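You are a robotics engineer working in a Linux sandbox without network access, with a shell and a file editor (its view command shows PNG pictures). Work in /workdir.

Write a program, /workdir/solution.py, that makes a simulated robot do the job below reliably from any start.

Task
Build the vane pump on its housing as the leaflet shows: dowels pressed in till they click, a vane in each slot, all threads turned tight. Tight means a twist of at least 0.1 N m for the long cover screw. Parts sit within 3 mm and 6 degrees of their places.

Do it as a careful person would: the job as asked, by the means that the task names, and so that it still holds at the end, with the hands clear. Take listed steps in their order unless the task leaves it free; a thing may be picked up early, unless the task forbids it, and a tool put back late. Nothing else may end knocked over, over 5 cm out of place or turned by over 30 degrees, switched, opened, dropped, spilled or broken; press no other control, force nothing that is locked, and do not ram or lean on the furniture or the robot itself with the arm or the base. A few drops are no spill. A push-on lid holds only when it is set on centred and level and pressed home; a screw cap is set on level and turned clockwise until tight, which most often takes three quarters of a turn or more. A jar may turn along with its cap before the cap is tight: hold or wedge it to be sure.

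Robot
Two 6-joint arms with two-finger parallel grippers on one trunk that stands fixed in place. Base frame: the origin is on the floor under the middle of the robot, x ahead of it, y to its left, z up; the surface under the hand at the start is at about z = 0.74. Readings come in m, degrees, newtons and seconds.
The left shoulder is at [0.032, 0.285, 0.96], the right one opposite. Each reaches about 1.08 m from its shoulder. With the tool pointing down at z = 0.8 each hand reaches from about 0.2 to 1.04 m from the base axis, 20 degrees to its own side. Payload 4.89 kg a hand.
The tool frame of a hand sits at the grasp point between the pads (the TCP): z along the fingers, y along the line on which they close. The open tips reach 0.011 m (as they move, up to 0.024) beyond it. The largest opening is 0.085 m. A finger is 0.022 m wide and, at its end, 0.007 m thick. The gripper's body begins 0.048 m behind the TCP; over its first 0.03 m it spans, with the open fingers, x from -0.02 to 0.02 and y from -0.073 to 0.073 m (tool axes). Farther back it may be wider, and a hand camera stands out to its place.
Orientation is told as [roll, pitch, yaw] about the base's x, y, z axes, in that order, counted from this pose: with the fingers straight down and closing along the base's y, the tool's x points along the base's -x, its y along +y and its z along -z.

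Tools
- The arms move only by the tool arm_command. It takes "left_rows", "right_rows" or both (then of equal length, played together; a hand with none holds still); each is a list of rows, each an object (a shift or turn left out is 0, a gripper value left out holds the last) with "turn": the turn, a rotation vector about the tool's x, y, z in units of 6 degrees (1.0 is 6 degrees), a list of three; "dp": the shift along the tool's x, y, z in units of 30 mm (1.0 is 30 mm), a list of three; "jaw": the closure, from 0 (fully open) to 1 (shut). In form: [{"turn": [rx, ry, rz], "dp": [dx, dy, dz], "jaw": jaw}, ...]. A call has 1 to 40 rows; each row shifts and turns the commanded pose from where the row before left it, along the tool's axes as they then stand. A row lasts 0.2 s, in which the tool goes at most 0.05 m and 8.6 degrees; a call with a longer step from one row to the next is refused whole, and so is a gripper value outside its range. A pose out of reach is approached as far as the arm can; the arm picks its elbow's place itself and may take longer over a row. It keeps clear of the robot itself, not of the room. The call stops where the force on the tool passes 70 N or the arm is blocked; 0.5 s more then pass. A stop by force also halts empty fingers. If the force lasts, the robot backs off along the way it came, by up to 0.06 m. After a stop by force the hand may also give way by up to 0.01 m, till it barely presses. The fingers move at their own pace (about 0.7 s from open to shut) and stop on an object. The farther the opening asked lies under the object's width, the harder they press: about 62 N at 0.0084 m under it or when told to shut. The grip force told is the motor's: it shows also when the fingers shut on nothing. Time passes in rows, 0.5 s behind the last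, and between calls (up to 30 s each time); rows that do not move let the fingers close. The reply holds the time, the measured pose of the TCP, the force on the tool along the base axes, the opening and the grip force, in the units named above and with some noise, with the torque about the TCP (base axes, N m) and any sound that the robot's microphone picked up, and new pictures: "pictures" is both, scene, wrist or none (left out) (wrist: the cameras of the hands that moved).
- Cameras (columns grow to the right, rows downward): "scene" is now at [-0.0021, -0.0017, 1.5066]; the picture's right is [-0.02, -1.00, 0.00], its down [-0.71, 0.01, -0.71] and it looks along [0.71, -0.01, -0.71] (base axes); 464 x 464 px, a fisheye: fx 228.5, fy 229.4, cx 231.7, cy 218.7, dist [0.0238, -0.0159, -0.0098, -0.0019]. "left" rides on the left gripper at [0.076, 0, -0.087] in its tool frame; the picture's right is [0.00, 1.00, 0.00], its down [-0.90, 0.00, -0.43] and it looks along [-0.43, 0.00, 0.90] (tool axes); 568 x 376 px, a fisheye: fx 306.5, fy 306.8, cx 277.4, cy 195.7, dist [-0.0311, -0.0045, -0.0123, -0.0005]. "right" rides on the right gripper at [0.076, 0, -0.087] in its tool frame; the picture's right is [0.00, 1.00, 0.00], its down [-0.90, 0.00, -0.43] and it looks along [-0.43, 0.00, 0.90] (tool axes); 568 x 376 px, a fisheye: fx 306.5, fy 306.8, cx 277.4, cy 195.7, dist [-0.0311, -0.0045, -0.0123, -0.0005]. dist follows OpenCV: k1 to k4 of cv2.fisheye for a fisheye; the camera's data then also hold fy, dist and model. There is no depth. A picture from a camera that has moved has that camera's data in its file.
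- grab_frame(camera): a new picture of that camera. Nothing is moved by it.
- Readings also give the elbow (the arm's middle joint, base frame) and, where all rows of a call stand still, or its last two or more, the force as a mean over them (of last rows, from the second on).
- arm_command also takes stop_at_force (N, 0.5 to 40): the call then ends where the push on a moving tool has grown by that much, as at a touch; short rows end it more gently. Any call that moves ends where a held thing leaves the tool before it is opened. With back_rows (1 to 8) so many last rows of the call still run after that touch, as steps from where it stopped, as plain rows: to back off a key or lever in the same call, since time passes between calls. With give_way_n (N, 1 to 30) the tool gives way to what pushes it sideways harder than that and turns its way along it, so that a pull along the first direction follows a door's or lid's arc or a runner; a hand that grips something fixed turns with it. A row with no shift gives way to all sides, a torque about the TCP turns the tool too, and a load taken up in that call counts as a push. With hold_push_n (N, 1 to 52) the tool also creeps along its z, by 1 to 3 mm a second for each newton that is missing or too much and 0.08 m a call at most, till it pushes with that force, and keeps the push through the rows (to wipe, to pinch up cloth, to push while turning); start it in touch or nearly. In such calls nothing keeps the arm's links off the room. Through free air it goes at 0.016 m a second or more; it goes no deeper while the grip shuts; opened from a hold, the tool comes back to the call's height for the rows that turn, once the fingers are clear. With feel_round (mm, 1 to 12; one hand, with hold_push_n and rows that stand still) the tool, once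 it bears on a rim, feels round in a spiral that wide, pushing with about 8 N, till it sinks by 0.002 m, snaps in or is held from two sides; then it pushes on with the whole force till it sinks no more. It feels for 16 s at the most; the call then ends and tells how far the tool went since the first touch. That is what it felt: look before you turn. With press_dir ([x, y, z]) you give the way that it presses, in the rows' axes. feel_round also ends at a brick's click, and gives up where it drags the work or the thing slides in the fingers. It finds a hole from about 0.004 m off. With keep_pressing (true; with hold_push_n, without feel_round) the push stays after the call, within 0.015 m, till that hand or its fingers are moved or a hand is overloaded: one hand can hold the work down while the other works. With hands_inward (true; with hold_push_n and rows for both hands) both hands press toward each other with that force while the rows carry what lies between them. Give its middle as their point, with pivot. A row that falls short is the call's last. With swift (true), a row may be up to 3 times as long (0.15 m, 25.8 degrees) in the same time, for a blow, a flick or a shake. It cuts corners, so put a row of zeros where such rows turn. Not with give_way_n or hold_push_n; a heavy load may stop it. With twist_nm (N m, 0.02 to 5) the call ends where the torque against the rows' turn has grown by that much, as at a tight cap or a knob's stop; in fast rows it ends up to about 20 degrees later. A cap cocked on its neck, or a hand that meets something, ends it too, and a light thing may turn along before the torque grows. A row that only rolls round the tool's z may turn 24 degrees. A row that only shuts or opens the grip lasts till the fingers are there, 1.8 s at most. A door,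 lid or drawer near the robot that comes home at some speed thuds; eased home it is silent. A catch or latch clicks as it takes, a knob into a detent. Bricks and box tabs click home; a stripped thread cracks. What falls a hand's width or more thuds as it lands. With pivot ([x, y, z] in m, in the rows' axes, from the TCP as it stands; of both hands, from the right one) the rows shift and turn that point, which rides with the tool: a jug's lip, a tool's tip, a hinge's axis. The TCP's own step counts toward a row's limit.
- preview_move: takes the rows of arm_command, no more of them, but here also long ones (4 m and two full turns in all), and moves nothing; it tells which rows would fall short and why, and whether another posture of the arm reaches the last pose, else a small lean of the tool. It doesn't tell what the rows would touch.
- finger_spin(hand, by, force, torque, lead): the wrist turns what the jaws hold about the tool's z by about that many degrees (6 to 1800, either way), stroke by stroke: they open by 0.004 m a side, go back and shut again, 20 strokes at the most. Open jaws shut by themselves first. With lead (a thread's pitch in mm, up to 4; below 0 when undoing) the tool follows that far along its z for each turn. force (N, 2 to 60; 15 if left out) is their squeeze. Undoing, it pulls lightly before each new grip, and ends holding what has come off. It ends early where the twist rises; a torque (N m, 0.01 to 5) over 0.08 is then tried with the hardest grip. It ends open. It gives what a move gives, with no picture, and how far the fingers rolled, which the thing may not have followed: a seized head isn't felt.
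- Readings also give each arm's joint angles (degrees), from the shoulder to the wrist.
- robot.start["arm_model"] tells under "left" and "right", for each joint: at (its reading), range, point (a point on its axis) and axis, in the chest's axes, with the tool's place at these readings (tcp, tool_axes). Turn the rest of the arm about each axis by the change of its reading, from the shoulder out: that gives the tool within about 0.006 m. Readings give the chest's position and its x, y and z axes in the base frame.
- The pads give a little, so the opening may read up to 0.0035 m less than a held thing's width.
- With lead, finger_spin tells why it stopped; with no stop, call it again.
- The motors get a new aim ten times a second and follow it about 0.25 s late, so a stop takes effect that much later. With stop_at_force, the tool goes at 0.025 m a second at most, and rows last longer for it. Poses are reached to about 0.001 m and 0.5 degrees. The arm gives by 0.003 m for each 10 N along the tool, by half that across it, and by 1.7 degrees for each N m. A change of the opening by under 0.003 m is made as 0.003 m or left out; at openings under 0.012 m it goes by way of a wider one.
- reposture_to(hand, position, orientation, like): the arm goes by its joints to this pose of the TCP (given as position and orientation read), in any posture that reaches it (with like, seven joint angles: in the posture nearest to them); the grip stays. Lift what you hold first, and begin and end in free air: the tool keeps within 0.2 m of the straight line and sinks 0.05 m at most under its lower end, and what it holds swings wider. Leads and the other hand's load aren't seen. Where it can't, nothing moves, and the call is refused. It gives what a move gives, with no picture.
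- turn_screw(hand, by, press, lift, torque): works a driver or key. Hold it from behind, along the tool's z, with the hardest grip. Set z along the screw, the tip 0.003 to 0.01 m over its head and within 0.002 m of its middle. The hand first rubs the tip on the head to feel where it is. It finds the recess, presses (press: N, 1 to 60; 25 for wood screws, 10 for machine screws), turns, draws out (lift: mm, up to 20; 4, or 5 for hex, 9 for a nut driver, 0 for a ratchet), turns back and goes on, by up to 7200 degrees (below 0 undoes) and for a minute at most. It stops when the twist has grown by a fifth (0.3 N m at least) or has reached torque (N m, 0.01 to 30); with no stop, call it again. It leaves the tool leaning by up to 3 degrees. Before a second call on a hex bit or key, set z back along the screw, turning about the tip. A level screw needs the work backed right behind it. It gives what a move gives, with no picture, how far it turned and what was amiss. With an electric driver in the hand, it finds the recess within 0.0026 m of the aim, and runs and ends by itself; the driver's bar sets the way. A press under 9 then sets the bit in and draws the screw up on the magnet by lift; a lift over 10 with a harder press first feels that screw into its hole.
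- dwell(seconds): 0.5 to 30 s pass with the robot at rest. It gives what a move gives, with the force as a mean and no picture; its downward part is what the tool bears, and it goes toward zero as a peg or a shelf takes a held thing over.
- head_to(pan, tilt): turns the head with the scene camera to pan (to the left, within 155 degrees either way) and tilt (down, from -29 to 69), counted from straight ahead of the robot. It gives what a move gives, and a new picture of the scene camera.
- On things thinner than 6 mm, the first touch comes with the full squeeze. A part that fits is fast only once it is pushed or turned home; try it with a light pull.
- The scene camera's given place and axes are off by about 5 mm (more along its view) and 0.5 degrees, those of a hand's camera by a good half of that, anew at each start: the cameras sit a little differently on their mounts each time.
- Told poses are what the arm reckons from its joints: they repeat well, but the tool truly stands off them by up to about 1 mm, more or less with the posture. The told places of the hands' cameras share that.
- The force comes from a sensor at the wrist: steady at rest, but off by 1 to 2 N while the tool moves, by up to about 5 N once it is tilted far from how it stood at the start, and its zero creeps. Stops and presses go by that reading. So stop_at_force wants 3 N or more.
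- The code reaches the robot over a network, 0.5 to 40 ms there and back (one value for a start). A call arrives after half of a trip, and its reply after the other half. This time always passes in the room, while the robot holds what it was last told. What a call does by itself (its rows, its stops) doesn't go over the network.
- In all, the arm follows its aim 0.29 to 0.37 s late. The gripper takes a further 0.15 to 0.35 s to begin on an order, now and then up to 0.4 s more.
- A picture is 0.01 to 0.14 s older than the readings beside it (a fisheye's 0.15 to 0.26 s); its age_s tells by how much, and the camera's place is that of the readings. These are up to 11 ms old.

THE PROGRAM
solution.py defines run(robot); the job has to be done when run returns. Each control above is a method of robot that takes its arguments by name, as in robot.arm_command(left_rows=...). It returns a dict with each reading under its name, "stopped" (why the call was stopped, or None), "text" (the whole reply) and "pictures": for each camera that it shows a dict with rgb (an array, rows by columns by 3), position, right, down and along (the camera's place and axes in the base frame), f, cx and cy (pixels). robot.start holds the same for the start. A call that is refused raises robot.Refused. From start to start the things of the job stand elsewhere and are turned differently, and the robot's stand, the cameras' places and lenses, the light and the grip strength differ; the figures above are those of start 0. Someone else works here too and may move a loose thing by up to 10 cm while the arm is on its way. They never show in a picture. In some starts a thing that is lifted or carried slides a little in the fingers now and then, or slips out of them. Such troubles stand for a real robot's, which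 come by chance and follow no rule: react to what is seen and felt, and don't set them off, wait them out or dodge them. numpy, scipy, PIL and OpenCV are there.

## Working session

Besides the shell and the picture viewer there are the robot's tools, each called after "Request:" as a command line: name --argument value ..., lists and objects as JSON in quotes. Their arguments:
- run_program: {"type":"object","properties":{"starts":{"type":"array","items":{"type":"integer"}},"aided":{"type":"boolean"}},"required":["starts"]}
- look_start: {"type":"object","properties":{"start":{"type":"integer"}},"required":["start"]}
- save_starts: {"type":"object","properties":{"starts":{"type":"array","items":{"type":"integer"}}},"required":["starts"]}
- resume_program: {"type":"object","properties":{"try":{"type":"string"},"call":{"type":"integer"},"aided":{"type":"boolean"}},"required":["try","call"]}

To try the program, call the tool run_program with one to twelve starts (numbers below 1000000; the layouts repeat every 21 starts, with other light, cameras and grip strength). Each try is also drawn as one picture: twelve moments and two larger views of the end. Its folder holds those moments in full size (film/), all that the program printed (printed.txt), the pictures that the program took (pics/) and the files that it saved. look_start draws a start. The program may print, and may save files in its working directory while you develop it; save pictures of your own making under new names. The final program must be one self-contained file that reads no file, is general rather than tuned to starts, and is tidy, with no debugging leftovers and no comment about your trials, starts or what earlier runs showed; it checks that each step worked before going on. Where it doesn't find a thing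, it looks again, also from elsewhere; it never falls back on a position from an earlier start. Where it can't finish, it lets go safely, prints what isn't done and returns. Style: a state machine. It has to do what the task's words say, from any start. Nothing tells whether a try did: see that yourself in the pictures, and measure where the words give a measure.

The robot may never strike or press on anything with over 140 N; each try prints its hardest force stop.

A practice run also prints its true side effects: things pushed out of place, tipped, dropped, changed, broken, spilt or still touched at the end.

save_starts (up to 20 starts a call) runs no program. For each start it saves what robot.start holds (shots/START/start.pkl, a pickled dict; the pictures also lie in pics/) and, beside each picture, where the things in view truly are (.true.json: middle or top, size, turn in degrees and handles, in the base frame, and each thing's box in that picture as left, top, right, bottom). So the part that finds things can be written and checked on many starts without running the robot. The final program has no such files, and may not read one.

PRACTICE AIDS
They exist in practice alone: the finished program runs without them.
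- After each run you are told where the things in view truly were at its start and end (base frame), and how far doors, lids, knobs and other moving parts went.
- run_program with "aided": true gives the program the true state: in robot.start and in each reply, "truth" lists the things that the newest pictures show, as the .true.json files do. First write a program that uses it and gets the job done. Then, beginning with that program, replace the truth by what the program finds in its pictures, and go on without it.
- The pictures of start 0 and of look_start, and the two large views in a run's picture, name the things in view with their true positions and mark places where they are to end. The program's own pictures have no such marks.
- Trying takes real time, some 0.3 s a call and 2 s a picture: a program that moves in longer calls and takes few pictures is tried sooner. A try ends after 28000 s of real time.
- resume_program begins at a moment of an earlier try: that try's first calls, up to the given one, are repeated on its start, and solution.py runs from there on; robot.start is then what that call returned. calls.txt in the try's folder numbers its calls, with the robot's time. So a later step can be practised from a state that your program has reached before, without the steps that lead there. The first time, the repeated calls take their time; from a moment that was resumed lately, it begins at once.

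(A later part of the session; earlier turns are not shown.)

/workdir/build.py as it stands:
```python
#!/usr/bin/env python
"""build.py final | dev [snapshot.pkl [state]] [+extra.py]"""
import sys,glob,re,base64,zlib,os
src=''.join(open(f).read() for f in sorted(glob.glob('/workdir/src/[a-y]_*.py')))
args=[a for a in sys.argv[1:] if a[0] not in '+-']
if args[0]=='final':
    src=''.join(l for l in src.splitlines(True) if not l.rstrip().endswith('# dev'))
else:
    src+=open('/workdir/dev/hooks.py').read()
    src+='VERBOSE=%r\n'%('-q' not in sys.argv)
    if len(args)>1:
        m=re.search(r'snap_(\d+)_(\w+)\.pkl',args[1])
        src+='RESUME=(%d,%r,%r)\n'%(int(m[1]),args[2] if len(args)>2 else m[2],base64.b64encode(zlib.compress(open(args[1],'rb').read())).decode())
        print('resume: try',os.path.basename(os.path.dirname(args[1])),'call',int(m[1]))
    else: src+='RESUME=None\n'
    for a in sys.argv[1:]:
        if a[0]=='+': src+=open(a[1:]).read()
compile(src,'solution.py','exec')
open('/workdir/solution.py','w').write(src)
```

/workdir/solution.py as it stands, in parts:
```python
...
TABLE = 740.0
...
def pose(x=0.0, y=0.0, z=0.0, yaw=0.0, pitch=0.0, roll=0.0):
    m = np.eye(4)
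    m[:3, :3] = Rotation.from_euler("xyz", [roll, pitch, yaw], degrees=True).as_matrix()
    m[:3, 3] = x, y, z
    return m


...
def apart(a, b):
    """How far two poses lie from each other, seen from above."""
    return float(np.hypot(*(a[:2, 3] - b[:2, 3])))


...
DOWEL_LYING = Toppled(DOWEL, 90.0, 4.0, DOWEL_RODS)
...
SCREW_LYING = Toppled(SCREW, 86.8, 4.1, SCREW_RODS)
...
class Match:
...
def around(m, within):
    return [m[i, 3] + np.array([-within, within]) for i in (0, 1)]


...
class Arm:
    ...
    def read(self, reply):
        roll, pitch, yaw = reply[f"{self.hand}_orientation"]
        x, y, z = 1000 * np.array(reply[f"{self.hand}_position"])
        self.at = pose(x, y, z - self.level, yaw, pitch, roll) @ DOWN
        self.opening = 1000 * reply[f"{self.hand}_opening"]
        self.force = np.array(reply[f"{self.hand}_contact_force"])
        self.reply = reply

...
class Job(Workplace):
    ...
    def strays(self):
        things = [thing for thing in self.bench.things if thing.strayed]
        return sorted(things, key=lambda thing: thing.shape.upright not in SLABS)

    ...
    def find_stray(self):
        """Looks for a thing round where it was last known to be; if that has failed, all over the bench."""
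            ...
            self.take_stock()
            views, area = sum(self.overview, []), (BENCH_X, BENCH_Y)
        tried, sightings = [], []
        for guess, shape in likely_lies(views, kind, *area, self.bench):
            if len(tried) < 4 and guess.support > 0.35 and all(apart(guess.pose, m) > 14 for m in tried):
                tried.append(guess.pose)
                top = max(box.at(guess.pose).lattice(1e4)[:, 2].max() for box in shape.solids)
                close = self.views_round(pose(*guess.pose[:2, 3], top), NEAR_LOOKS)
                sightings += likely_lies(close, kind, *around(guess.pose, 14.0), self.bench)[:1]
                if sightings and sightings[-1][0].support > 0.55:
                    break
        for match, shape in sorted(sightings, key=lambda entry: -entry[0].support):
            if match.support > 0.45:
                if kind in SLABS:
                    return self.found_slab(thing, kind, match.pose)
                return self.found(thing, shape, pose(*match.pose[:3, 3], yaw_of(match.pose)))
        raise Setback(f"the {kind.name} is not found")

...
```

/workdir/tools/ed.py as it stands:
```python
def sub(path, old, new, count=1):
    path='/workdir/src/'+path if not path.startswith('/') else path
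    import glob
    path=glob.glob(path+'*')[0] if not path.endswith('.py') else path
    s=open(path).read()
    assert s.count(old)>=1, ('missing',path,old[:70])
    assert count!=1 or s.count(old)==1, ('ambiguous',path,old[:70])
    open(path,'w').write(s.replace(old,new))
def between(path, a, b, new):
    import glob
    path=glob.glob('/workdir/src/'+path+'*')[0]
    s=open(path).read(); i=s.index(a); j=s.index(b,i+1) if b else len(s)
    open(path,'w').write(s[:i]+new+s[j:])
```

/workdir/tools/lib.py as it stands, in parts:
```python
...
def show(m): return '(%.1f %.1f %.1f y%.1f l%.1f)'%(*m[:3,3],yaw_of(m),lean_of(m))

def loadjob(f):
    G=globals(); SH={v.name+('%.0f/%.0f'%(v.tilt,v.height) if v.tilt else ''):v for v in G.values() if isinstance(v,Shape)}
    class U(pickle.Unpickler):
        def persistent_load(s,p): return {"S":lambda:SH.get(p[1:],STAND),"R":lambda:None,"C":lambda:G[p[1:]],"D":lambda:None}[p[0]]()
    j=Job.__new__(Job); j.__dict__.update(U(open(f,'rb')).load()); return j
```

```bash
cd /workdir && python - <<'E'
exec(open('tools/ed.py').read())
sub('h','''                sightings += likely_lies(close, kind, *around(guess.pose, 14.0), self.bench)[:1]
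''','''                for match, lie in likely_lies(close, kind, *around(guess.pose, 14.0), self.bench)[:1]:
                    agree = lie is shape and apart(match.pose, guess.pose) < 8
                    if agree and thing.searches > 1 and lie in (DOWEL_LYING, SCREW_LYING):  # both looks count then
                        match.support = max(match.support, (match.support + guess.support) / 2)
                    sightings.append((match, lie))
''')
E
cat > tools/t82.py <<'E'
exec(open('tools/lib.py').read())
for searches,near,wide,off in ((0,.41,.68,1),(1,.41,.68,1),(1,.41,.68,12),(0,.63,.7,1),(1,.2,.5,1)):
    j=loadjob(sorted(glob.glob('runs/074_start83/snap_0598_find_stray.pkl'))[-1])
    th=j.strays()[0]; th.searches=searches; calls=[]
    j.views_round=lambda *a:[]; j.survey=lambda:None; j.take_stock=lambda:None; j.overview=[]
    def likely_lies(views,kind,xs,ys,bench):
        calls.append(1)
        return [(Match(pose(740+(off if len(calls)>1 else 0),-360,TABLE,-90),wide if len(calls)==1 else near,1.0),SCREW_LYING)]
    try: print(searches,near,wide,off,j.find_stray(),th.shape.name,show(th.pose))
    except Setback as e: print(searches,near,wide,off,e)
E
OMP_NUM_THREADS=1 python tools/t82.py 2>&1 | tail | cut -c1-200
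./build.py final && cp solution.py final_078.py && rm -rf src_old11 && cp -r src src_old11 && python -m py_compile solution.py && wc -l solution.py && awk 'length>124{print "long "FNR}' solution.py; grep -nE "trace|snapshot|# dev|truth|open\(|pickle|RESUME" solution.py | head
python - <<'E'
import ast,re,builtins
s=open('/workdir/solution.py').read(); t=ast.parse(s)
names=[n.name for n in ast.walk(t) if isinstance(n,(ast.FunctionDef,ast.ClassDef))]+[x.id for n in t.body if isinstance(n,ast.Assign) for g in n.targets for x in ast.walk(g) if isinstance(x,ast.Name)]
print('unused:',[n for n in names if len(re.findall(r'\b'+n+r'\b',s))<2 and not n.startswith('__')])
bound={n.id for n in ast.walk(t) if isinstance(n,ast.Name) and isinstance(n.ctx,ast.Store)}|{a.arg for a in ast.walk(t) if isinstance(a,ast.arg)}|set(names)|{(a.asname or a.name).split('.')[0] for n in ast.walk(t) if isinstance(n,(ast.Import,ast.ImportFrom)) for a in n.names}|{h.name for h in ast.walk(t) if isinstance(h,ast.ExceptHandler)}
print('unbound:',{n.id for n in ast.walk(t) if isinstance(n,ast.Name) and n.id not in bound and not hasattr(builtins,n.id)})
E
diff final_075.py solution.py | grep -c '^[<>]'
```

```text
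0 0.41 0.68 1 the screw is not found
1 0.41 0.68 1 choose toppled screw (741.0 -360.0 740.0 y-90.0 l0.0)
1 0.41 0.68 12 the screw is not found
0 0.63 0.7 1 choose toppled screw (741.0 -360.0 740.0 y-90.0 l0.0)
1 0.2 0.5 1 the screw is not found
2372 solution.py
420:    def trace(self, edges, reach):
456:    def misses(x, traces):
460:            for view, points, uv, normal in traces])
462:    def traced(reach):
465:        traces, counts, shares = [], [], [0.0]
471:                uv, normal, found = view.trace(edges[seen], reach)
472:                traces.append((view, own[seen][found, :3], uv[found], normal[found]))
475:        return traces if sum(len(uv) for _, _, uv, _ in traces) >= 6 else None, sum(counts), max(shares)
478:        traces, _, seen = traced(reach)
479:        if not traces:
unused: []
unbound: set()
125
```

Request:
run_program --starts '[101,102,103,104,105,106,107,108,109,110,111,112]'

```text
start 101: the program ran to its end; ended at 837 s after 447 calls; force stops 0; side effects: none; picture: runs/078_start101/film.png
truly, at the start (base frame, m): vane pump housing middle [0.736, -0.081, 0.757], turned -99.0 degrees; lip seal middle [0.892, 0.009, 0.744], turned 95.0 degrees; bronze port plate middle [0.918, 0.142, 0.744], turned -111.0 degrees; cam ring middle [0.705, 0.281, 0.75], turned -128.0 degrees; slotted rotor middle [0.849, 0.101, 0.765], turned 129.0 degrees; carbon vane middle [0.84, -0.08, 0.754], turned 0.0 degrees; carbon vane middle [0.84, -0.12, 0.754], turned 0.0 degrees; carbon vane middle [0.84, -0.16, 0.754], turned 0.0 degrees; carbon vane middle [0.88, -0.08, 0.754], turned 0.0 degrees; carbon vane middle [0.88, -0.12, 0.754], turned 0.0 degrees; carbon vane middle [0.88, -0.16, 0.754], turned 0.0 degrees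; vane pump cover middle [0.742, 0.172, 0.752], turned 7.0 degrees; stepped dowel middle [0.87, 0.358, 0.776], turned -90.0 degrees; stepped dowel middle [0.87, 0.324, 0.776], turned -90.0 degrees; long cover screw middle [0.87, -0.23, 0.768], turned -90.0 degrees; long cover screw middle [0.87, -0.27, 0.768], turned -90.0 degrees
truly, at the end (base frame, m): vane pump housing middle [0.693, -0.05, 0.757], turned -91.0 degrees; bronze port plate middle [0.693, -0.05, 0.778], turned 89.0 degrees; cam ring middle [0.693, -0.05, 0.792], turned 89.0 degrees; vane pump cover middle [0.693, -0.05, 0.814], turned -91.0 degrees; stepped dowel middle [0.676, -0.084, 0.787], turned -136.0 degrees; stepped dowel middle [0.709, -0.016, 0.787], turned -123.0 degrees; long cover screw middle [0.689, -0.013, 0.792], turned -70.0 degrees; long cover screw middle [0.696, -0.087, 0.792], turned -8.0 degrees; electric cross screwdriver middle [0.853, -0.372, 0.899], turned 0.0 degrees; way bar (green end pushed in: it drives in; red: o middle [0.852, -0.376, 0.848], slid to 0.005 (shut -0.005, open 0.005)
truly, parts that move: way bar (green end pushed in: it drives in; red: o slides from -5 (shut) to 5 (open) mm: 5 at the start, 5 to 5 on the way, 5 at the end; electric cross screwdriver shaft turns from 0 (shut) to 360 (open) degrees: 0 at the start, -4439.6 to 0 on the way, -4439.6 at the end
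The pump is built.

start 102: the program ran to its end; ended at 870 s after 475 calls; force stops 0; side effects: none; picture: runs/078_start102/film.png
truly, at the start (base frame, m): vane pump housing middle [0.862, 0.066, 0.757], turned 42.0 degrees; lip seal middle [0.694, -0.126, 0.744], turned -16.0 degrees; bronze port plate middle [0.756, 0.305, 0.744], turned 132.0 degrees; cam ring middle [0.95, 0.273, 0.75], turned -78.0 degrees; slotted rotor middle [1.042, 0.445, 0.765], turned 53.0 degrees; carbon vane middle [0.84, -0.08, 0.754], turned 0.0 degrees; carbon vane middle [0.84, -0.12, 0.754], turned 0.0 degrees; carbon vane middle [0.84, -0.16, 0.754], turned 0.0 degrees; carbon vane middle [0.88, -0.08, 0.754], turned 0.0 degrees; carbon vane middle [0.88, -0.12, 0.754], turned 0.0 degrees; carbon vane middle [0.88, -0.16, 0.754], turned 0.0 degrees; vane pump cover middle [0.694, 0.121, 0.752], turned -106.0 degrees; stepped dowel middle [0.87, 0.358, 0.776], turned -90.0 degrees; stepped dowel middle [0.87, 0.324, 0.776], turned -90.0 degrees; long cover screw middle [0.87, -0.23, 0.768], turned -90.0 degrees; long cover screw middle [0.87, -0.27, 0.768], turned -90.0 degrees
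truly, at the end (base frame, m): vane pump housing middle [0.72, -0.029, 0.757], turned -1.0 degrees; bronze port plate middle [0.72, -0.029, 0.778], turned 178.0 degrees; cam ring middle [0.72, -0.029, 0.792], turned -1.0 degrees; slotted rotor middle [0.72, -0.029, 0.788], turned 0.0 degrees; carbon vane middle [0.706, -0.029, 0.792], turned 1.0 degrees; carbon vane middle [0.713, -0.041, 0.792], turned 60.0 degrees; carbon vane middle [0.713, -0.016, 0.792], turned -60.0 degrees; carbon vane middle [0.727, -0.042, 0.792], turned 120.0 degrees; carbon vane middle [0.735, -0.029, 0.792], turned 179.0 degrees; vane pump cover middle [0.72, -0.029, 0.814], turned 179.0 degrees; stepped dowel middle [0.686, -0.012, 0.787], turned -122.0 degrees; stepped dowel middle [0.753, -0.046, 0.787], turned -123.0 degrees; long cover screw middle [0.757, -0.026, 0.792], turned -91.0 degrees; long cover screw middle [0.682, -0.032, 0.792], turned -38.0 degrees; electric cross screwdriver middle [0.85, -0.372, 0.899], turned 0.0 degrees; way bar (green end pushed in: it drives in; red: o middle [0.85, -0.376, 0.848], slid to 0.005 (shut -0.005, open 0.005)
truly, parts that move: electric cross screwdriver shaft turns from 0 (shut) to 360 (open) degrees: 0 at the start, -4394.4 to 0 on the way, -4394.4 at the end; way bar (green end pushed in: it drives in; red: o slides from -5 (shut) to 5 (open) mm: 5 at the start, 5 to 5 on the way, 5 at the end
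The pump is built.

start 103: the program ran to its end; ended at 935 s after 490 calls; force stops 0; side effects: none; picture: runs/078_start103/film.png
truly, at the start (base frame, m): vane pump housing middle [0.719, -0.4, 0.757], turned 32.0 degrees; lip seal middle [0.873, 0.021, 0.744], turned 100.0 degrees; bronze port plate middle [0.733, 0.085, 0.744], turned 9.0 degrees; cam ring middle [0.925, -0.092, 0.75], turned -162.0 degrees; slotted rotor middle [0.721, 0.27, 0.765], turned 4.0 degrees; carbon vane middle [0.84, -0.23, 0.754], turned 0.0 degrees; carbon vane middle [0.84, -0.27, 0.754], turned 0.0 degrees; carbon vane middle [0.84, -0.31, 0.754], turned 0.0 degrees; carbon vane middle [0.88, -0.27, 0.754], turned 0.0 degrees; carbon vane middle [0.88, -0.31, 0.754], turned 0.0 degrees; vane pump cover middle [0.752, -0.045, 0.752], turned -18.0 degrees; stepped dowel middle [0.87, 0.208, 0.776], turned -90.0 degrees; stepped dowel middle [0.87, 0.174, 0.776], turned -90.0 degrees; long cover screw middle [0.87, -0.38, 0.768], turned -90.0 degrees; long cover screw middle [0.87, -0.42, 0.768], turned -90.0 degrees; electric cross screwdriver middle [0.85, -0.521, 0.899], turned 0.0 degrees
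truly, at the end (base frame, m): vane pump housing middle [0.672, -0.14, 0.757], turned 88.0 degrees; bronze port plate middle [0.672, -0.141, 0.778], turned 88.0 degrees; cam ring middle [0.672, -0.14, 0.792], turned -92.0 degrees; vane pump cover middle [0.672, -0.141, 0.814], turned -92.0 degrees; stepped dowel middle [0.655, -0.174, 0.787], turned -121.0 degrees; stepped dowel middle [0.689, -0.107, 0.787], turned -107.0 degrees; long cover screw middle [0.669, -0.103, 0.792], turned -41.0 degrees; long cover screw middle [0.674, -0.178, 0.792], turned -9.0 degrees; electric cross screwdriver middle [0.853, -0.523, 0.899], turned 1.0 degrees; way bar (green end pushed in: it drives in; red: o middle [0.852, -0.527, 0.848], slid to 0.005 (shut -0.005, open 0.005)
truly, parts that move: way bar (green end pushed in: it drives in; red: o slides from -5 (shut) to 5 (open) mm: 5 at the start, 5 to 5 on the way, 5 at the end; electric cross screwdriver shaft turns from 0 (shut) to 360 (open) degrees: 0 at the start, -4439.9 to 0 on the way, -4439.9 at the end
The pump is built.

start 104: the program ran to its end; ended at 1044 s after 527 calls; force stops 0; side effects: none; picture: runs/078_start104/film.png
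truly, at the start (base frame, m): vane pump housing middle [0.929, 0.07, 0.757], turned 4.0 degrees; lip seal middle [0.748, 0.187, 0.744], turned 177.0 degrees; bronze port plate middle [0.78, 0.06, 0.744], turned -131.0 degrees; cam ring middle [0.787, -0.112, 0.75], turned 170.0 degrees; slotted rotor middle [0.804, 0.278, 0.761], turned 86.0 degrees; carbon vane middle [0.84, -0.23, 0.754], turned 0.0 degrees; carbon vane middle [0.84, -0.27, 0.754], turned 0.0 degrees; carbon vane middle [0.84, -0.31, 0.754], turned 0.0 degrees; carbon vane middle [0.88, -0.23, 0.754], turned 0.0 degrees; carbon vane middle [0.88, -0.27, 0.754], turned 0.0 degrees; carbon vane middle [0.88, -0.31, 0.754], turned 0.0 degrees; vane pump cover middle [0.724, -0.318, 0.752], turned 39.0 degrees; stepped dowel middle [0.87, 0.208, 0.776], turned -90.0 degrees; stepped dowel middle [0.87, 0.174, 0.776], turned -90.0 degrees; long cover screw middle [0.87, -0.38, 0.768], turned -90.0 degrees; long cover screw middle [0.87, -0.42, 0.768], turned -90.0 degrees
truly, at the end (base frame, m): vane pump housing middle [0.67, -0.05, 0.757], turned -91.0 degrees; bronze port plate middle [0.67, -0.049, 0.778], turned -91.0 degrees; cam ring middle [0.67, -0.05, 0.792], turned -91.0 degrees; slotted rotor middle [0.671, -0.05, 0.788], turned 88.0 degrees; carbon vane middle [0.658, -0.056, 0.792], turned 28.0 degrees; carbon vane middle [0.658, -0.042, 0.792], turned -32.0 degrees; carbon vane middle [0.67, -0.064, 0.792], turned 88.0 degrees; carbon vane middle [0.683, -0.057, 0.792], turned 148.0 degrees; carbon vane middle [0.684, -0.043, 0.792], turned 28.0 degrees; vane pump cover middle [0.671, -0.05, 0.814], turned 89.0 degrees; stepped dowel middle [0.687, -0.016, 0.787], turned -106.0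 degrees; stepped dowel middle [0.654, -0.083, 0.787], turned -106.0 degrees; long cover screw middle [0.673, -0.087, 0.792], turned -33.0 degrees; long cover screw middle [0.667, -0.013, 0.792], turned -4.0 degrees; electric cross screwdriver middle [0.849, -0.518, 0.899], turned 1.0 degrees; way bar (green end pushed in: it drives in; red: o middle [0.849, -0.523, 0.849], slid to 0.005 (shut -0.005, open 0.005)
truly, parts that move: electric cross screwdriver shaft turns from 0 (shut) to 360 (open) degrees: 0 at the start, -4485.3 to 0 on the way, -4485.3 at the end; way bar (green end pushed in: it drives in; red: o slides from -5 (shut) to 5 (open) mm: 5 at the start, 5 to 5 on the way, 5 at the end
The pump is built.

start 105: the program ran to its end; ended at 946 s after 496 calls; force stops 0; side effects: none; picture: runs/078_start105/film.png
truly, at the start (base frame, m): vane pump housing middle [0.76, -0.256, 0.757], turned -158.0 degrees; lip seal middle [0.979, 0.449, 0.744], turned 163.0 degrees; bronze port plate middle [0.737, 0.361, 0.744], turned -107.0 degrees; cam ring middle [0.747, -0.01, 0.75], turned -33.0 degrees; slotted rotor middle [0.715, 0.138, 0.765], turned 98.0 degrees; carbon vane middle [0.84, -0.08, 0.754], turned 0.0 degrees; carbon vane middle [0.84, -0.12, 0.754], turned 0.0 degrees; carbon vane middle [0.84, -0.16, 0.754], turned 0.0 degrees; carbon vane middle [0.88, -0.08, 0.754], turned 0.0 degrees; carbon vane middle [0.88, -0.12, 0.754], turned 0.0 degrees; carbon vane middle [0.88, -0.16, 0.754], turned 0.0 degrees; vane pump cover middle [0.838, 0.147, 0.752], turned -127.0 degrees; stepped dowel middle [0.87, 0.358, 0.776], turned -90.0 degrees; stepped dowel middle [0.87, 0.324, 0.776], turned -90.0 degrees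; long cover screw middle [0.87, -0.23, 0.768], turned -90.0 degrees; long cover screw middle [0.87, -0.27, 0.768], turned -90.0 degrees
truly, at the end (base frame, m): vane pump housing middle [0.681, -0.13, 0.757], turned -91.0 degrees; bronze port plate middle [0.681, -0.13, 0.778], turned 89.0 degrees; cam ring middle [0.681, -0.13, 0.792], turned -91.0 degrees; vane pump cover middle [0.681, -0.13, 0.814], turned 89.0 degrees; stepped dowel middle [0.664, -0.164, 0.787], turned -138.0 degrees; stepped dowel middle [0.697, -0.096, 0.787], turned -136.0 degrees; long cover screw middle [0.677, -0.093, 0.792], turned -68.0 degrees; long cover screw middle [0.684, -0.167, 0.792], turned -22.0 degrees; electric cross screwdriver middle [0.852, -0.369, 0.899], turned 0.0 degrees; way bar (green end pushed in: it drives in; red: o middle [0.851, -0.375, 0.849], slid to 0.005 (shut -0.005, open 0.005)
truly, parts that move: way bar (green end pushed in: it drives in; red: o slides from -5 (shut) to 5 (open) mm: 5 at the start, 5 to 5 on the way, 5 at the end; electric cross screwdriver shaft turns from 0 (shut) to 360 (open) degrees: 0 at the start, -4453.6 to 0 on the way, -4453.6 at the end
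set_cover: the cover is not where it was
The pump is built.

start 106: the program ran to its end; ended at 1058 s after 557 calls; force stops 0; side effects: none; picture: runs/078_start106/film.png
truly, at the start (base frame, m): vane pump housing middle [0.714, 0.054, 0.757], turned 23.0 degrees; lip seal middle [0.947, 0.214, 0.744], turned -56.0 degrees; bronze port plate middle [0.783, 0.338, 0.744], turned 126.0 degrees; cam ring middle [0.931, 0.05, 0.75], turned -85.0 degrees; slotted rotor middle [0.822, 0.218, 0.765], turned 171.0 degrees; carbon vane middle [0.84, -0.13, 0.754], turned 0.0 degrees; carbon vane middle [0.84, -0.17, 0.754], turned 0.0 degrees; carbon vane middle [0.84, -0.21, 0.754], turned 0.0 degrees; carbon vane middle [0.88, -0.13, 0.754], turned 0.0 degrees; carbon vane middle [0.88, -0.17, 0.754], turned 0.0 degrees; carbon vane middle [0.88, -0.21, 0.754], turned 0.0 degrees; vane pump cover middle [0.747, -0.272, 0.752], turned -33.0 degrees; stepped dowel middle [0.87, 0.308, 0.776], turned -90.0 degrees; stepped dowel middle [0.87, 0.274, 0.776], turned -90.0 degrees; long cover screw middle [0.87, -0.28, 0.768], turned -90.0 degrees; long cover screw middle [0.87, -0.32, 0.768], turned -90.0 degrees
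truly, at the end (base frame, m): vane pump housing middle [0.701, -0.049, 0.757], turned 89.0 degrees; bronze port plate middle [0.7, -0.049, 0.778], turned 89.0 degrees; cam ring middle [0.701, -0.049, 0.792], turned -91.0 degrees; slotted rotor middle [0.701, -0.049, 0.788], turned 150.0 degrees; carbon vane middle [0.84, -0.13, 0.754], turned 0.0 degrees; carbon vane middle [0.88, -0.13, 0.754], turned 0.0 degrees; carbon vane middle [0.701, -0.034, 0.792], turned 90.0 degrees; vane pump cover middle [0.747, -0.272, 0.752], turned -33.0 degrees; stepped dowel middle [0.717, -0.016, 0.787], turned -106.0 degrees; long cover screw middle [0.87, -0.28, 0.768], turned -90.0 degrees; long cover screw middle [0.87, -0.32, 0.768], turned -90.0 degrees; electric cross screwdriver middle [0.85, -0.421, 0.899], turned 0.0 degrees; way bar (green end pushed in: it drives in; red: o middle [0.85, -0.426, 0.848], slid to 0.005 (shut -0.005, open 0.005)
truly, parts that move: way bar (green end pushed in: it drives in; red: o slides from -5 (shut) to 5 (open) mm: 5 at the start, 5 to 5 on the way, 5 at the end; electric cross screwdriver shaft turns from 0 (shut) to 360 (open) degrees: 0 at the start, 0 to 0 on the way, 0 at the end
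set_vane: the vane has left the fingers
set_vane: no arm can bring the vane to its place
set_vane: no arm can bring the vane to its place
set_vane: no arm can bring the vane to its place
set_vane: no arm can bring the vane to its place
set_vane: no arm can bring the vane to its place
set_vane: no arm can bring the vane to its place
set_vane: no arm can bring the vane to its place
Not done: 2 x vane not built in; 1 x cover not built in; 2 x screw not built in

start 107: the program ran to its end; ended at 1174 s after 557 calls; force stops 0; side effects: none; picture: runs/078_start107/film.png
truly, at the start (base frame, m): vane pump housing middle [0.736, 0.171, 0.757], turned -129.0 degrees; lip seal middle [0.932, 0.435, 0.744], turned -51.0 degrees; bronze port plate middle [0.749, 0.419, 0.744], turned -26.0 degrees; cam ring middle [0.91, 0.226, 0.75], turned 51.0 degrees; slotted rotor middle [0.805, 0.308, 0.765], turned 17.0 degrees; carbon vane middle [0.84, -0.03, 0.754], turned 0.0 degrees; carbon vane middle [0.84, -0.07, 0.754], turned 0.0 degrees; carbon vane middle [0.84, -0.11, 0.754], turned 0.0 degrees; carbon vane middle [0.88, -0.03, 0.754], turned 0.0 degrees; carbon vane middle [0.88, -0.07, 0.754], turned 0.0 degrees; carbon vane middle [0.88, -0.11, 0.754], turned 0.0 degrees; vane pump cover middle [0.683, -0.135, 0.752], turned -85.0 degrees; stepped dowel middle [0.87, 0.408, 0.776], turned -90.0 degrees; stepped dowel middle [0.87, 0.374, 0.776], turned -90.0 degrees; long cover screw middle [0.87, -0.18, 0.768], turned -90.0 degrees; long cover screw middle [0.87, -0.22, 0.768], turned -90.0 degrees
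truly, at the end (base frame, m): vane pump housing middle [0.69, 0.019, 0.757], turned 84.0 degrees; bronze port plate middle [0.69, 0.019, 0.778], turned -96.0 degrees; cam ring middle [0.69, 0.019, 0.792], turned -96.0 degrees; vane pump cover middle [0.691, 0.019, 0.814], turned -96.0 degrees; stepped dowel middle [0.71, 0.051, 0.787], turned -127.0 degrees; stepped dowel middle [0.671, -0.013, 0.787], turned -127.0 degrees; long cover screw middle [0.69, -0.018, 0.792], turned -76.0 degrees; long cover screw middle [0.69, 0.057, 0.792], turned -35.0 degrees; electric cross screwdriver middle [0.85, -0.323, 0.899], turned 0.0 degrees; way bar (green end pushed in: it drives in; red: o middle [0.85, -0.327, 0.848], slid to 0.005 (shut -0.005, open 0.005); electric cross screwdriver shaft middle [0.85, -0.32, 0.795], turned to -4475.2 degrees (shut 0.0, open 360.0)
truly, parts that move: way bar (green end pushed in: it drives in; red: o slides from -5 (shut) to 5 (open) mm: 5 at the start, 5 to 5 on the way, 5 at the end; electric cross screwdriver shaft turns from 0 (shut) to 360 (open) degrees: 0 at the start, -4475.2 to 0 on the way, -4475.2 at the end
set_seal: the lip seal does not go in
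The pump is built.

start 108: the program ran to its end; ended at 888 s after 490 calls; force stops 0; side effects: none; picture: runs/078_start108/film.png
truly, at the start (base frame, m): vane pump housing middle [0.809, 0.035, 0.757], turned 125.0 degrees; lip seal middle [0.947, 0.083, 0.744], turned 124.0 degrees; bronze port plate middle [0.942, 0.229, 0.744], turned 95.0 degrees; cam ring middle [0.675, 0.291, 0.75], turned 22.0 degrees; slotted rotor middle [0.71, 0.17, 0.765], turned 32.0 degrees; carbon vane middle [0.84, -0.08, 0.754], turned 0.0 degrees; carbon vane middle [0.84, -0.12, 0.754], turned 0.0 degrees; carbon vane middle [0.84, -0.16, 0.754], turned 0.0 degrees; carbon vane middle [0.88, -0.12, 0.754], turned 0.0 degrees; carbon vane middle [0.88, -0.16, 0.754], turned 0.0 degrees; vane pump cover middle [0.685, -0.141, 0.752], turned -23.0 degrees; stepped dowel middle [0.87, 0.358, 0.776], turned -90.0 degrees; stepped dowel middle [0.87, 0.324, 0.776], turned -90.0 degrees; long cover screw middle [0.87, -0.23, 0.768], turned -90.0 degrees; long cover screw middle [0.87, -0.27, 0.768], turned -90.0 degrees; electric cross screwdriver middle [0.85, -0.371, 0.899], turned 0.0 degrees
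truly, at the end (base frame, m): vane pump housing middle [0.701, 0.012, 0.757], turned 85.0 degrees; bronze port plate middle [0.701, 0.012, 0.778], turned 85.0 degrees; cam ring middle [0.701, 0.012, 0.792], turned -95.0 degrees; vane pump cover middle [0.701, 0.011, 0.814], turned -95.0 degrees; stepped dowel middle [0.682, -0.021, 0.787], turned -129.0 degrees; stepped dowel middle [0.72, 0.044, 0.788], turned -125.0 degrees; long cover screw middle [0.7, 0.049, 0.792], turned -79.0 degrees; long cover screw middle [0.702, -0.026, 0.792], turned -13.0 degrees; electric cross screwdriver middle [0.852, -0.37, 0.899], turned 0.0 degrees; way bar (green end pushed in: it drives in; red: o middle [0.851, -0.375, 0.848], slid to 0.005 (shut -0.005, open 0.005)
truly, parts that move: way bar (green end pushed in: it drives in; red: o slides from -5 (shut) to 5 (open) mm: 5 at the start, 5 to 5 on the way, 5 at the end; electric cross screwdriver shaft turns from 0 (shut) to 360 (open) degrees: 0 at the start, -4365 to 0 on the way, -4365 at the end
The pump is built.

start 109: the program ran to its end; ended at 930 s after 426 calls; force stops 0; side effects: none; picture: runs/078_start109/film.png
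truly, at the start (base frame, m): vane pump housing middle [0.705, 0.167, 0.757], turned -22.0 degrees; lip seal middle [0.652, -0.041, 0.744], turned 88.0 degrees; bronze port plate middle [0.758, 0.298, 0.744], turned 150.0 degrees; cam ring middle [0.923, 0.087, 0.75], turned 150.0 degrees; slotted rotor middle [0.883, 0.28, 0.765], turned -61.0 degrees; carbon vane middle [0.84, -0.03, 0.754], turned 0.0 degrees; carbon vane middle [0.84, -0.07, 0.754], turned 0.0 degrees; carbon vane middle [0.84, -0.11, 0.754], turned 0.0 degrees; carbon vane middle [0.88, -0.03, 0.754], turned 0.0 degrees; carbon vane middle [0.88, -0.07, 0.754], turned 0.0 degrees; carbon vane middle [0.88, -0.11, 0.754], turned 0.0 degrees; vane pump cover middle [0.747, -0.002, 0.752], turned 7.0 degrees; stepped dowel middle [0.87, 0.408, 0.776], turned -90.0 degrees; stepped dowel middle [0.87, 0.374, 0.776], turned -90.0 degrees; long cover screw middle [0.87, -0.18, 0.768], turned -90.0 degrees; long cover screw middle [0.87, -0.22, 0.768], turned -90.0 degrees
truly, at the end (base frame, m): vane pump housing middle [0.669, -0.141, 0.757], turned -89.0 degrees; lip seal middle [0.669, -0.141, 0.77], turned 72.0 degrees; bronze port plate middle [0.758, 0.298, 0.744], turned 150.0 degrees; cam ring middle [0.78, 0.18, 0.75], turned 180.0 degrees; slotted rotor middle [0.883, 0.28, 0.765], turned -61.0 degrees; carbon vane middle [0.84, -0.03, 0.754], turned 0.0 degrees; carbon vane middle [0.84, -0.07, 0.754], turned 0.0 degrees; carbon vane middle [0.84, -0.11, 0.754], turned 0.0 degrees; carbon vane middle [0.88, -0.03, 0.754], turned 0.0 degrees; carbon vane middle [0.88, -0.07, 0.754], turned 0.0 degrees; carbon vane middle [0.88, -0.11, 0.754], turned 0.0 degrees; vane pump cover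 middle [0.747, -0.002, 0.752], turned 7.0 degrees; stepped dowel middle [0.058, 0.171, 0.05], turned 19.0 degrees; stepped dowel middle [0.684, -0.107, 0.787], turned -134.0 degrees; electric cross screwdriver middle [0.85, -0.321, 0.899], turned 0.0 degrees; way bar (green end pushed in: it drives in; red: o middle [0.85, -0.326, 0.848], slid to 0.005 (shut -0.005, open 0.005)
truly, parts that move: way bar (green end pushed in: it drives in; red: o slides from -5 (shut) to 5 (open) mm: 5 at the start, 5 to 5 on the way, 5 at the end; electric cross screwdriver shaft turns from 0 (shut) to 360 (open) degrees: 0 at the start, 0 to 0 on the way, 0 at the end
set_dowel: the dowel has left the fingers
find_stray: the dowel is not found
find_stray: the dowel is not found
find_stray: the dowel is not found
find_stray: the dowel is not found
find_stray: the dowel is not found
find_stray: the dowel is not found
Not done: 1 x dowel not built in; 1 x port plate not built in; 1 x cam ring not built in; 1 x rotor not built in; 6 x vane not built in; 1 x cover not built in; 2 x screw not built in

start 110: the program ran to its end; ended at 1303 s after 652 calls; force stops 1, the hardest at 70 N; side effects: none; picture: runs/078_start110/film.png
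truly, at the start (base frame, m): vane pump housing middle [0.985, 0.011, 0.757], turned -97.0 degrees; lip seal middle [1.085, 0.277, 0.744], turned -157.0 degrees; bronze port plate middle [0.805, 0.267, 0.744], turned -17.0 degrees; cam ring middle [0.852, 0.024, 0.75], turned -77.0 degrees; slotted rotor middle [0.755, 0.006, 0.765], turned 175.0 degrees; carbon vane middle [0.89, -0.18, 0.754], turned 0.0 degrees; carbon vane middle [0.89, -0.22, 0.754], turned 0.0 degrees; carbon vane middle [0.89, -0.26, 0.754], turned 0.0 degrees; carbon vane middle [0.93, -0.18, 0.754], turned 0.0 degrees; carbon vane middle [0.93, -0.22, 0.754], turned 0.0 degrees; carbon vane middle [0.93, -0.26, 0.754], turned 0.0 degrees; vane pump cover middle [0.772, -0.16, 0.752], turned 87.0 degrees; stepped dowel middle [0.92, 0.258, 0.776], turned -90.0 degrees; stepped dowel middle [0.92, 0.224, 0.776], turned -90.0 degrees; long cover screw middle [0.92, -0.33, 0.768], turned -90.0 degrees; long cover screw middle [0.92, -0.37, 0.768], turned -90.0 degrees
truly, at the end (base frame, m): vane pump housing middle [0.719, -0.021, 0.757], turned -93.0 degrees; bronze port plate middle [0.719, -0.022, 0.778], turned -93.0 degrees; cam ring middle [0.72, -0.021, 0.792], turned -93.0 degrees; slotted rotor middle [0.72, -0.021, 0.788], turned -93.0 degrees; carbon vane middle [0.719, -0.036, 0.792], turned 87.0 degrees; vane pump cover middle [0.72, -0.021, 0.814], turned 87.0 degrees; stepped dowel middle [0.702, -0.054, 0.787], turned -105.0 degrees; stepped dowel middle [0.737, 0.012, 0.787], turned -107.0 degrees; long cover screw middle [0.717, 0.016, 0.792], turned -60.0 degrees; long cover screw middle [0.722, -0.058, 0.792], turned -8.0 degrees; electric cross screwdriver middle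 [0.901, -0.473, 0.899], turned 0.0 degrees; way bar (green end pushed in: it drives in; red: o middle [0.901, -0.477, 0.848], slid to 0.005 (shut -0.005, open 0.005)
truly, parts that move: way bar (green end pushed in: it drives in; red: o slides from -5 (shut) to 5 (open) mm: 5 at the start, 5 to 5 on the way, 5 at the end; electric cross screwdriver shaft turns from 0 (shut) to 360 (open) degrees: 0 at the start, -4437.3 to 0 on the way, -4437.3 at the end
set_plate: the port plate has left the fingers
set_plate: the rotor is not where it was
take_stock: the rotor is not found
set_vane: the vane has left the fingers
The pump is built.

start 111: the program ran to its end; ended at 1273 s after 678 calls; force stops 1, the hardest at 705 N; side effects: none; picture: runs/078_start111/film.png
truly, at the start (base frame, m): vane pump housing middle [0.847, -0.048, 0.757], turned 14.0 degrees; lip seal middle [0.719, -0.013, 0.744], turned -121.0 degrees; bronze port plate middle [0.896, 0.134, 0.744], turned 105.0 degrees; cam ring middle [0.743, 0.234, 0.75], turned -98.0 degrees; slotted rotor middle [0.814, 0.076, 0.765], turned 11.0 degrees; carbon vane middle [0.89, -0.13, 0.754], turned 0.0 degrees; carbon vane middle [0.89, -0.17, 0.754], turned 0.0 degrees; carbon vane middle [0.89, -0.21, 0.754], turned 0.0 degrees; carbon vane middle [0.93, -0.13, 0.754], turned 0.0 degrees; carbon vane middle [0.93, -0.21, 0.754], turned 0.0 degrees; vane pump cover middle [0.822, -0.321, 0.752], turned -178.0 degrees; stepped dowel middle [0.92, 0.308, 0.776], turned -90.0 degrees; stepped dowel middle [0.92, 0.274, 0.776], turned -90.0 degrees; long cover screw middle [0.92, -0.28, 0.768], turned -90.0 degrees; long cover screw middle [0.92, -0.32, 0.768], turned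 -90.0 degrees; electric cross screwdriver middle [0.9, -0.421, 0.899], turned 0.0 degrees
truly, at the end (base frame, m): vane pump housing middle [0.713, -0.102, 0.757], turned 90.0 degrees; bronze port plate middle [0.713, -0.102, 0.778], turned 90.0 degrees; cam ring middle [0.713, -0.102, 0.792], turned 90.0 degrees; slotted rotor middle [0.713, -0.102, 0.788], turned -33.0 degrees; carbon vane middle [0.7, -0.109, 0.792], turned 27.0 degrees; carbon vane middle [0.701, -0.095, 0.792], turned -33.0 degrees; carbon vane middle [0.727, -0.095, 0.792], turned 27.0 degrees; carbon vane middle [0.714, -0.088, 0.792], turned -93.0 degrees; vane pump cover middle [0.713, -0.102, 0.814], turned -91.0 degrees; stepped dowel middle [0.697, -0.136, 0.787], turned -140.0 degrees; stepped dowel middle [0.73, -0.068, 0.788], turned -105.0 degrees; long cover screw middle [0.71, -0.065, 0.792], turned -66.0 degrees; long cover screw middle [0.717, -0.139, 0.792], turned -7.0 degrees; electric cross screwdriver middle [0.903, -0.423, 0.899], turned 0.0 degrees; way bar (green end pushed in: it drives in; red: o middle [0.902, -0.427, 0.848], slid to 0.005 (shut -0.005, open 0.005)
truly, parts that move: way bar (green end pushed in: it drives in; red: o slides from -5 (shut) to 5 (open) mm: 5 at the start, 5 to 5 on the way, 5 at the end; electric cross screwdriver shaft turns from 0 (shut) to 360 (open) degrees: 0 at the start, -4438.6 to 0 on the way, -4438.6 at the end
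press_seal: the right arm was stopped: stopped in row 1 (right hand): the force on the tool passed its limit at 705 N (the readings are from after the stop); the commanded pose is now the measured one
set_plate: the port plate is not between the fingers
set_rotor: the rotor does not go in
The pump is built.

start 112: the program ran to its end; ended at 1085 s after 544 calls; force stops 0; side effects: none; picture: runs/078_start112/film.png
truly, at the start (base frame, m): vane pump housing middle [0.905, -0.054, 0.757], turned -57.0 degrees; lip seal middle [0.91, 0.072, 0.744], turned -67.0 degrees; bronze port plate middle [0.802, 0.31, 0.744], turned 117.0 degrees; cam ring middle [0.788, 0.095, 0.75], turned -26.0 degrees; slotted rotor middle [0.96, 0.145, 0.765], turned -141.0 degrees; carbon vane middle [0.89, -0.18, 0.754], turned 0.0 degrees; carbon vane middle [0.89, -0.22, 0.754], turned 0.0 degrees; carbon vane middle [0.89, -0.26, 0.754], turned 0.0 degrees; carbon vane middle [0.93, -0.22, 0.754], turned 0.0 degrees; carbon vane middle [0.93, -0.26, 0.754], turned 0.0 degrees; vane pump cover middle [0.749, -0.28, 0.752], turned -144.0 degrees; stepped dowel middle [0.92, 0.258, 0.776], turned -90.0 degrees; stepped dowel middle [0.92, 0.224, 0.776], turned -90.0 degrees; long cover screw middle [0.92, -0.33, 0.768], turned -90.0 degrees; long cover screw middle [0.92, -0.37, 0.768], turned -90.0 degrees; electric cross screwdriver middle [0.9, -0.471, 0.899], turned 0.0 degrees
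truly, at the end (base frame, m): vane pump housing middle [0.741, -0.051, 0.757], turned -90.0 degrees; bronze port plate middle [0.741, -0.051, 0.778], turned 90.0 degrees; cam ring middle [0.741, -0.052, 0.792], turned -90.0 degrees; slotted rotor middle [0.741, -0.051, 0.788], turned 29.0 degrees; carbon vane middle [0.728, -0.059, 0.792], turned 29.0 degrees; carbon vane middle [0.728, -0.044, 0.792], turned -30.0 degrees; carbon vane middle [0.741, -0.067, 0.792], turned 89.0 degrees; carbon vane middle [0.755, -0.044, 0.792], turned 29.0 degrees; vane pump cover middle [0.741, -0.051, 0.814], turned -90.0 degrees; stepped dowel middle [0.725, -0.085, 0.787], turned -104.0 degrees; stepped dowel middle [0.757, -0.017, 0.787], turned -104.0 degrees; long cover screw middle [0.737, -0.014, 0.792], turned -50.0 degrees; long cover screw middle [0.745, -0.088, 0.792], turned -7.0 degrees; electric cross screwdriver middle [0.903, -0.469, 0.899], turned 1.0 degrees; way bar (green end pushed in: it drives in; red: o middle [0.902, -0.474, 0.848], slid to 0.005 (shut -0.005, open 0.005)
truly, parts that move: way bar (green end pushed in: it drives in; red: o slides from -5 (shut) to 5 (open) mm: 5 at the start, 5 to 5 on the way, 5 at the end; electric cross screwdriver shaft turns from 0 (shut) to 360 (open) degrees: 0 at the start, -4439.7 to 0 on the way, -4439.7 at the end
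set_rotor: the rotor is not where it was
take_stock: the rotor is not found
The pump is built.
```

```bash
cd /workdir; sed -n '/    def touch/,$p' src/g_handling.py | cut -c1-140; for s in 106 109 111; do echo == $s; ls runs/078_start$s/pics | grep png | tr '\n' ' ' | sed 's/_right.png/r/g;s/_left.png/l/g' | cut -c1-1300; echo; done; sed -n 85,150p runs/078_start111/calls.txt | awk '{printf "%s:%s:%s ",$1,$2,substr($4,1,3)}' ; echo; sed -n 1,3p runs/078_start111/pics/*_right.json | head -c 600
```

```text
    def touch(self, arm, point, above):
        """Sets the shut fingertips down over the point; tells how far over it they meet something."""
        heading = arm.posture(pose(*point) @ DOWN).heading
        yaws = [yaw_of(arm.aim @ DOWN)] + [heading + turn for turn in (0, 45, -45, 90, -90)]
        hovers = [aimed(pose(yaw=yaw) @ DOWN, point, (0, 0, tip_reach(0) + above)) for yaw in yaws]
        hover = next((m for m in hovers if self.bench.allows(arm, [m, raised(m, 2 - above)], 0.0, margin=-0.5)), hovers[1])
        self.travel(arm, raised(hover, 10), 0.0)
        arm.settle(hover, within=0.6)
        arm.feel((0, 0, -above - 4), force=4.0, stride=1.2)
        return self.tips_over(arm, point)

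    @staticmethod
    def tips_over(arm, point):
        trace(f"   tips over {np.round(carry(arm.at, (0, 0, tip_reach(0))) - point, 2)} {arm.force}")  # dev
        return arm.at[2, 3] - tip_reach(0) - point[2]

    def calibrate_on(self, arm, thing):
        """Finds how the hand's camera sits, from views all round a wide part, and the hand's height by touching it."""
        height = thing.shape.face[0, 2]
        heading = arm.posture(thing.pose @ DOWN).heading
        views = []
        arm.grip(FULL_OPENING)
        for turn, spot in ((0, (0, 0, 190)), (0, (-20, 0, 100)), (0, (45, 0, 130)), (-45, (0, -50, 170)),
                           (-90, (30, 25, 90)), (45, (0, 50, 170)), (90, (30, -25, 90)), (150, (20, 0, 110))):
            for m in self.vantage(arm, carry(thing.pose, (0, 0, height)), pose(yaw=heading + turn) @ DOWN, [spot]):
                self.travel(arm, m)
                views.append(arm.look())
                if len(views) == 1:
                    self.locate(arm, thing, views[0], within=25.0)
        boxes = self.in_the_way(arm, thing)
        match = find_mount(views, thing.shape, thing.pose, boxes) if len(views) > 3 else None
        trace(f"   {arm.hand} on {thing.shape.name} first {np.round(arm.mount, 2)} support {match and match.support} views {len(views)}")  #
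        if not match or match.support < 0.7:
            arm.mount[:] = 0
            raise Setback(f"the {arm.hand} camera's views of the {thing.shape.name} disagree")
        self.bench.shift(thing, pose(*match.pose[:2, 3], TABLE, yaw_of(match.pose)))
        arm.calibrated = True
        end = min((thing.pose @ pose(x, 0, height) for x in (-34, 34)), key=arm.stretch_to)
        error = self.touch(arm, end[:3, 3], 8.0)
        arm.move(raised(arm.aim, 30))
        if abs(error) > 3:
            arm.calibrated = False
            raise Setback(f"the {thing.shape.name} is not under the fingers")
        arm.correct_level(error)
        for view in views:
            view.told = raised(view.told, -error)
        match = fit(views, thing.shape, thing.pose, (5, 5, 0.1, 0.2, 0.2, 5), (3, 2, 1.5), boxes, calibrate=True)
        trace(f"   {arm.hand} mount {np.round(arm.mount, 2)} level {error:.2f} {show(match.pose)} support {match.support:.2f}")  # dev
        trace("      " + " ".join(str(np.round(step_between(match.pose, _fit([view], thing.shape, match.pose, boxes=boxes).pose)[:2], 2)) fo
== 106
000l 000r 000_scene.png 005l 007l 009l 012l 014l 016l 020r 022r 025r 027r 029r 032r 037l 040l 042l 044l 047l 050l 052l 055l 065r 068r 070r 072r 075r 077r 080r 082r 090r 092r 102r 105l 108l 117l 119l 126l 133l 149l 151l 158l 160l 165l 189l 191l 197l 199l 210l 212l 218l 220l 227l 229l 231l 238l 240l 248l 250l 252l 259l 261l 274l 278r 280r 286r 288r 291r 298r 307r 309r 312r 318r 320r 330r 332r 334r 341r 343r 347r 355r 365r 368r 370r 377r 379r 381r 385l 387l 389l 403l 405l 407l 410l 412l 414l 428l 430l 437l 439l 445l 449l 451l 453l 455l 457l 459l 462r 464r 466r 468r 470r 472r 476l 478l 480l 482l 484l 486l 489r 491r 493r 495r 497r 499r 503l 505l 507l 509l 511l 513l 516r 518r 520r 522r 524r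 526r 530l 532l 534l 536l 538l 540l 543r 545r 547r 549r 551r 553r 556l 559l 561l 563l 565l 567l 570r 572r 574r 576r 578r 580r 583l 585l 587l 590l 592l 594l 597r 599r 601r 603r 605r 607r 

== 109
000l 000r 000_scene.png 005l 007l 009l 012l 014l 016l 020r 022r 025r 027r 029r 032r 037l 040l 042l 044l 047l 050l 052l 055l 065r 068r 070r 072r 075r 077r 080r 082r 091l 093l 105l 107l 109l 117l 119l 125l 132l 146l 148l 155l 157l 165l 174l 176l 185r 187r 189r 192r 194r 196r 198r 200r 203r 206l 208l 210l 214r 216r 218r 221l 224l 226l 228l 230l 232l 235r 237r 239r 241r 244r 246r 250l 252l 254l 256l 258l 260l 264r 266r 268r 271l 273l 276l 278l 280l 291l 293l 295l 298r 300r 302r 306l 308l 310l 313r 315r 317r 321l 323l 325l 328l 330l 332l 334l 336l 338l 342r 344r 346r 348r 350r 352r 356l 358l 360l 363r 365r 367r 370l 372l 375l 378r 380r 382r 385l 387l 389l 392l 394l 396l 398l 400l 402l 405r 407r 409r 413l 415l 417l 420l 422l 424l 426l 428l 430l 433r 435r 437r 439r 441r 443r 447l 449l 451l 455r 457r 459r 461r 463r 465r 468l 470l 472l 

== 111
000l 000r 000_scene.png 005l 007l 010l 012l 014l 017l 021r 023r 025r 028r 030r 032r 038l 041l 043l 045l 048l 051l 053l 056l 069r 072r 074r 077r 079r 087r 089r 099r 101r 103r 110r 112r 115r 122r 137l 139l 142l 144l 146l 148l 151r 154r 156r 158r 160r 162r 166l 168l 174l 176l 190l 192l 198l 201l 209l 218l 224l 236l 246l 253l 274l 276l 289l 291l 293l 295l 297l 299l 302r 304r 307r 309r 311r 313r 317l 319l 325l 327l 333l 336l 338l 343l 345l 354l 356l 358l 364l 366l 371l 378l 385l 394l 405l 413l 420l 429l 441l 443l 445l 447l 449l 451l 454r 456r 458r 460r 462r 464r 468l 470l 482l 484l 496l 499r 501r 509r 511r 519r 521r 523r 529r 531r 541r 543r 545r 551r 553r 560r 562r 564r 570r 572r 579r 581r 583r 589r 591r 603r 606r 608r 614r 616r 626r 628r 630r 635r 637r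 646r 648r 650r 656r 658r 662r 668r 678r 680r 685r 687r 693r 695r 701r 703r 707r 710r 712r 715r 718r 731r 

85:173.1:arm 86:174.5:arm 87:176.6:arm 88:179.4:arm 89:179.4:gra 90:181.1:arm 91:181.1:gra 92:183.0:arm 93:184.6:arm 94:184.7:gra 95:201.9:arm 96:204.2:arm 97:205.4:arm 98:207.4:arm 99:209.1:arm 100:209.1:gra 101:210.8:arm 102:212.7:arm 103:215.3:arm 104:216.8:arm 105:218.2:arm 106:220.1:arm 107:222.4:arm 108:224.7:arm 109:226.9:arm 110:227.4:arm 111:231.2:arm 112:233.4:arm 113:233.4:gra 114:235.5:arm 115:235.5:gra 116:237.7:arm 117:237.7:gra 118:239.6:arm 119:239.6:gra 120:241.8:arm 121:241.8:gra 122:244.1:arm 123:244.1:gra 124:246.8:arm 125:248.8:arm 126:248.8:gra 127:251.1:arm 128:251.1:gra 129:253.3:arm 130:253.4:gra 131:255.2:arm 132:255.2:gra 133:257.3:arm 134:257.3:gra 135:259.3:arm 136:259.3:gra 137:262.0:arm 138:286.5:arm 139:286.5:gra 140:288.0:arm 141:288.0:gra 142:289.9:arm 143:292.1:arm 144:293.5:arm 145:295.6:arm 146:299.2:arm 147:299.2:gra 148:300.9:arm 149:300.9:gra 150:302.8:arm 
{"position": [0.5506, -0.259, 1.0941], "right": [-0.0007, 1.0, 0.0], "down": [0.9017, 0.0007, 0.4323], "along": [0.4323, 0.0003, -0.9017], "f": 306.5, "cx": 277.4, "cy": 195.7, "fy": 306.8, "dist": [-0.0311, -0.0045, -0.0123, -0.0005], "model": "fisheye", "age_s": 0.201}
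{"position": [0.6799, -0.4005, 1.1322], "right": [-0.0008, 1.0, -0.0004], "down": [0.9017, 0.0009, 0.4323], "along": [0.4323, -0.0, -0.9017], "f": 306.5, "cx": 277.4, "cy": 195.7, "fy": 306.8, "dist": [-0.0311, -0.0045, -0.0123, -0.0005], "model": "fisheye", "age_s": 0.18}
{"position": [0.679, -0.2404, 1.1322], "right": [-0.00
```

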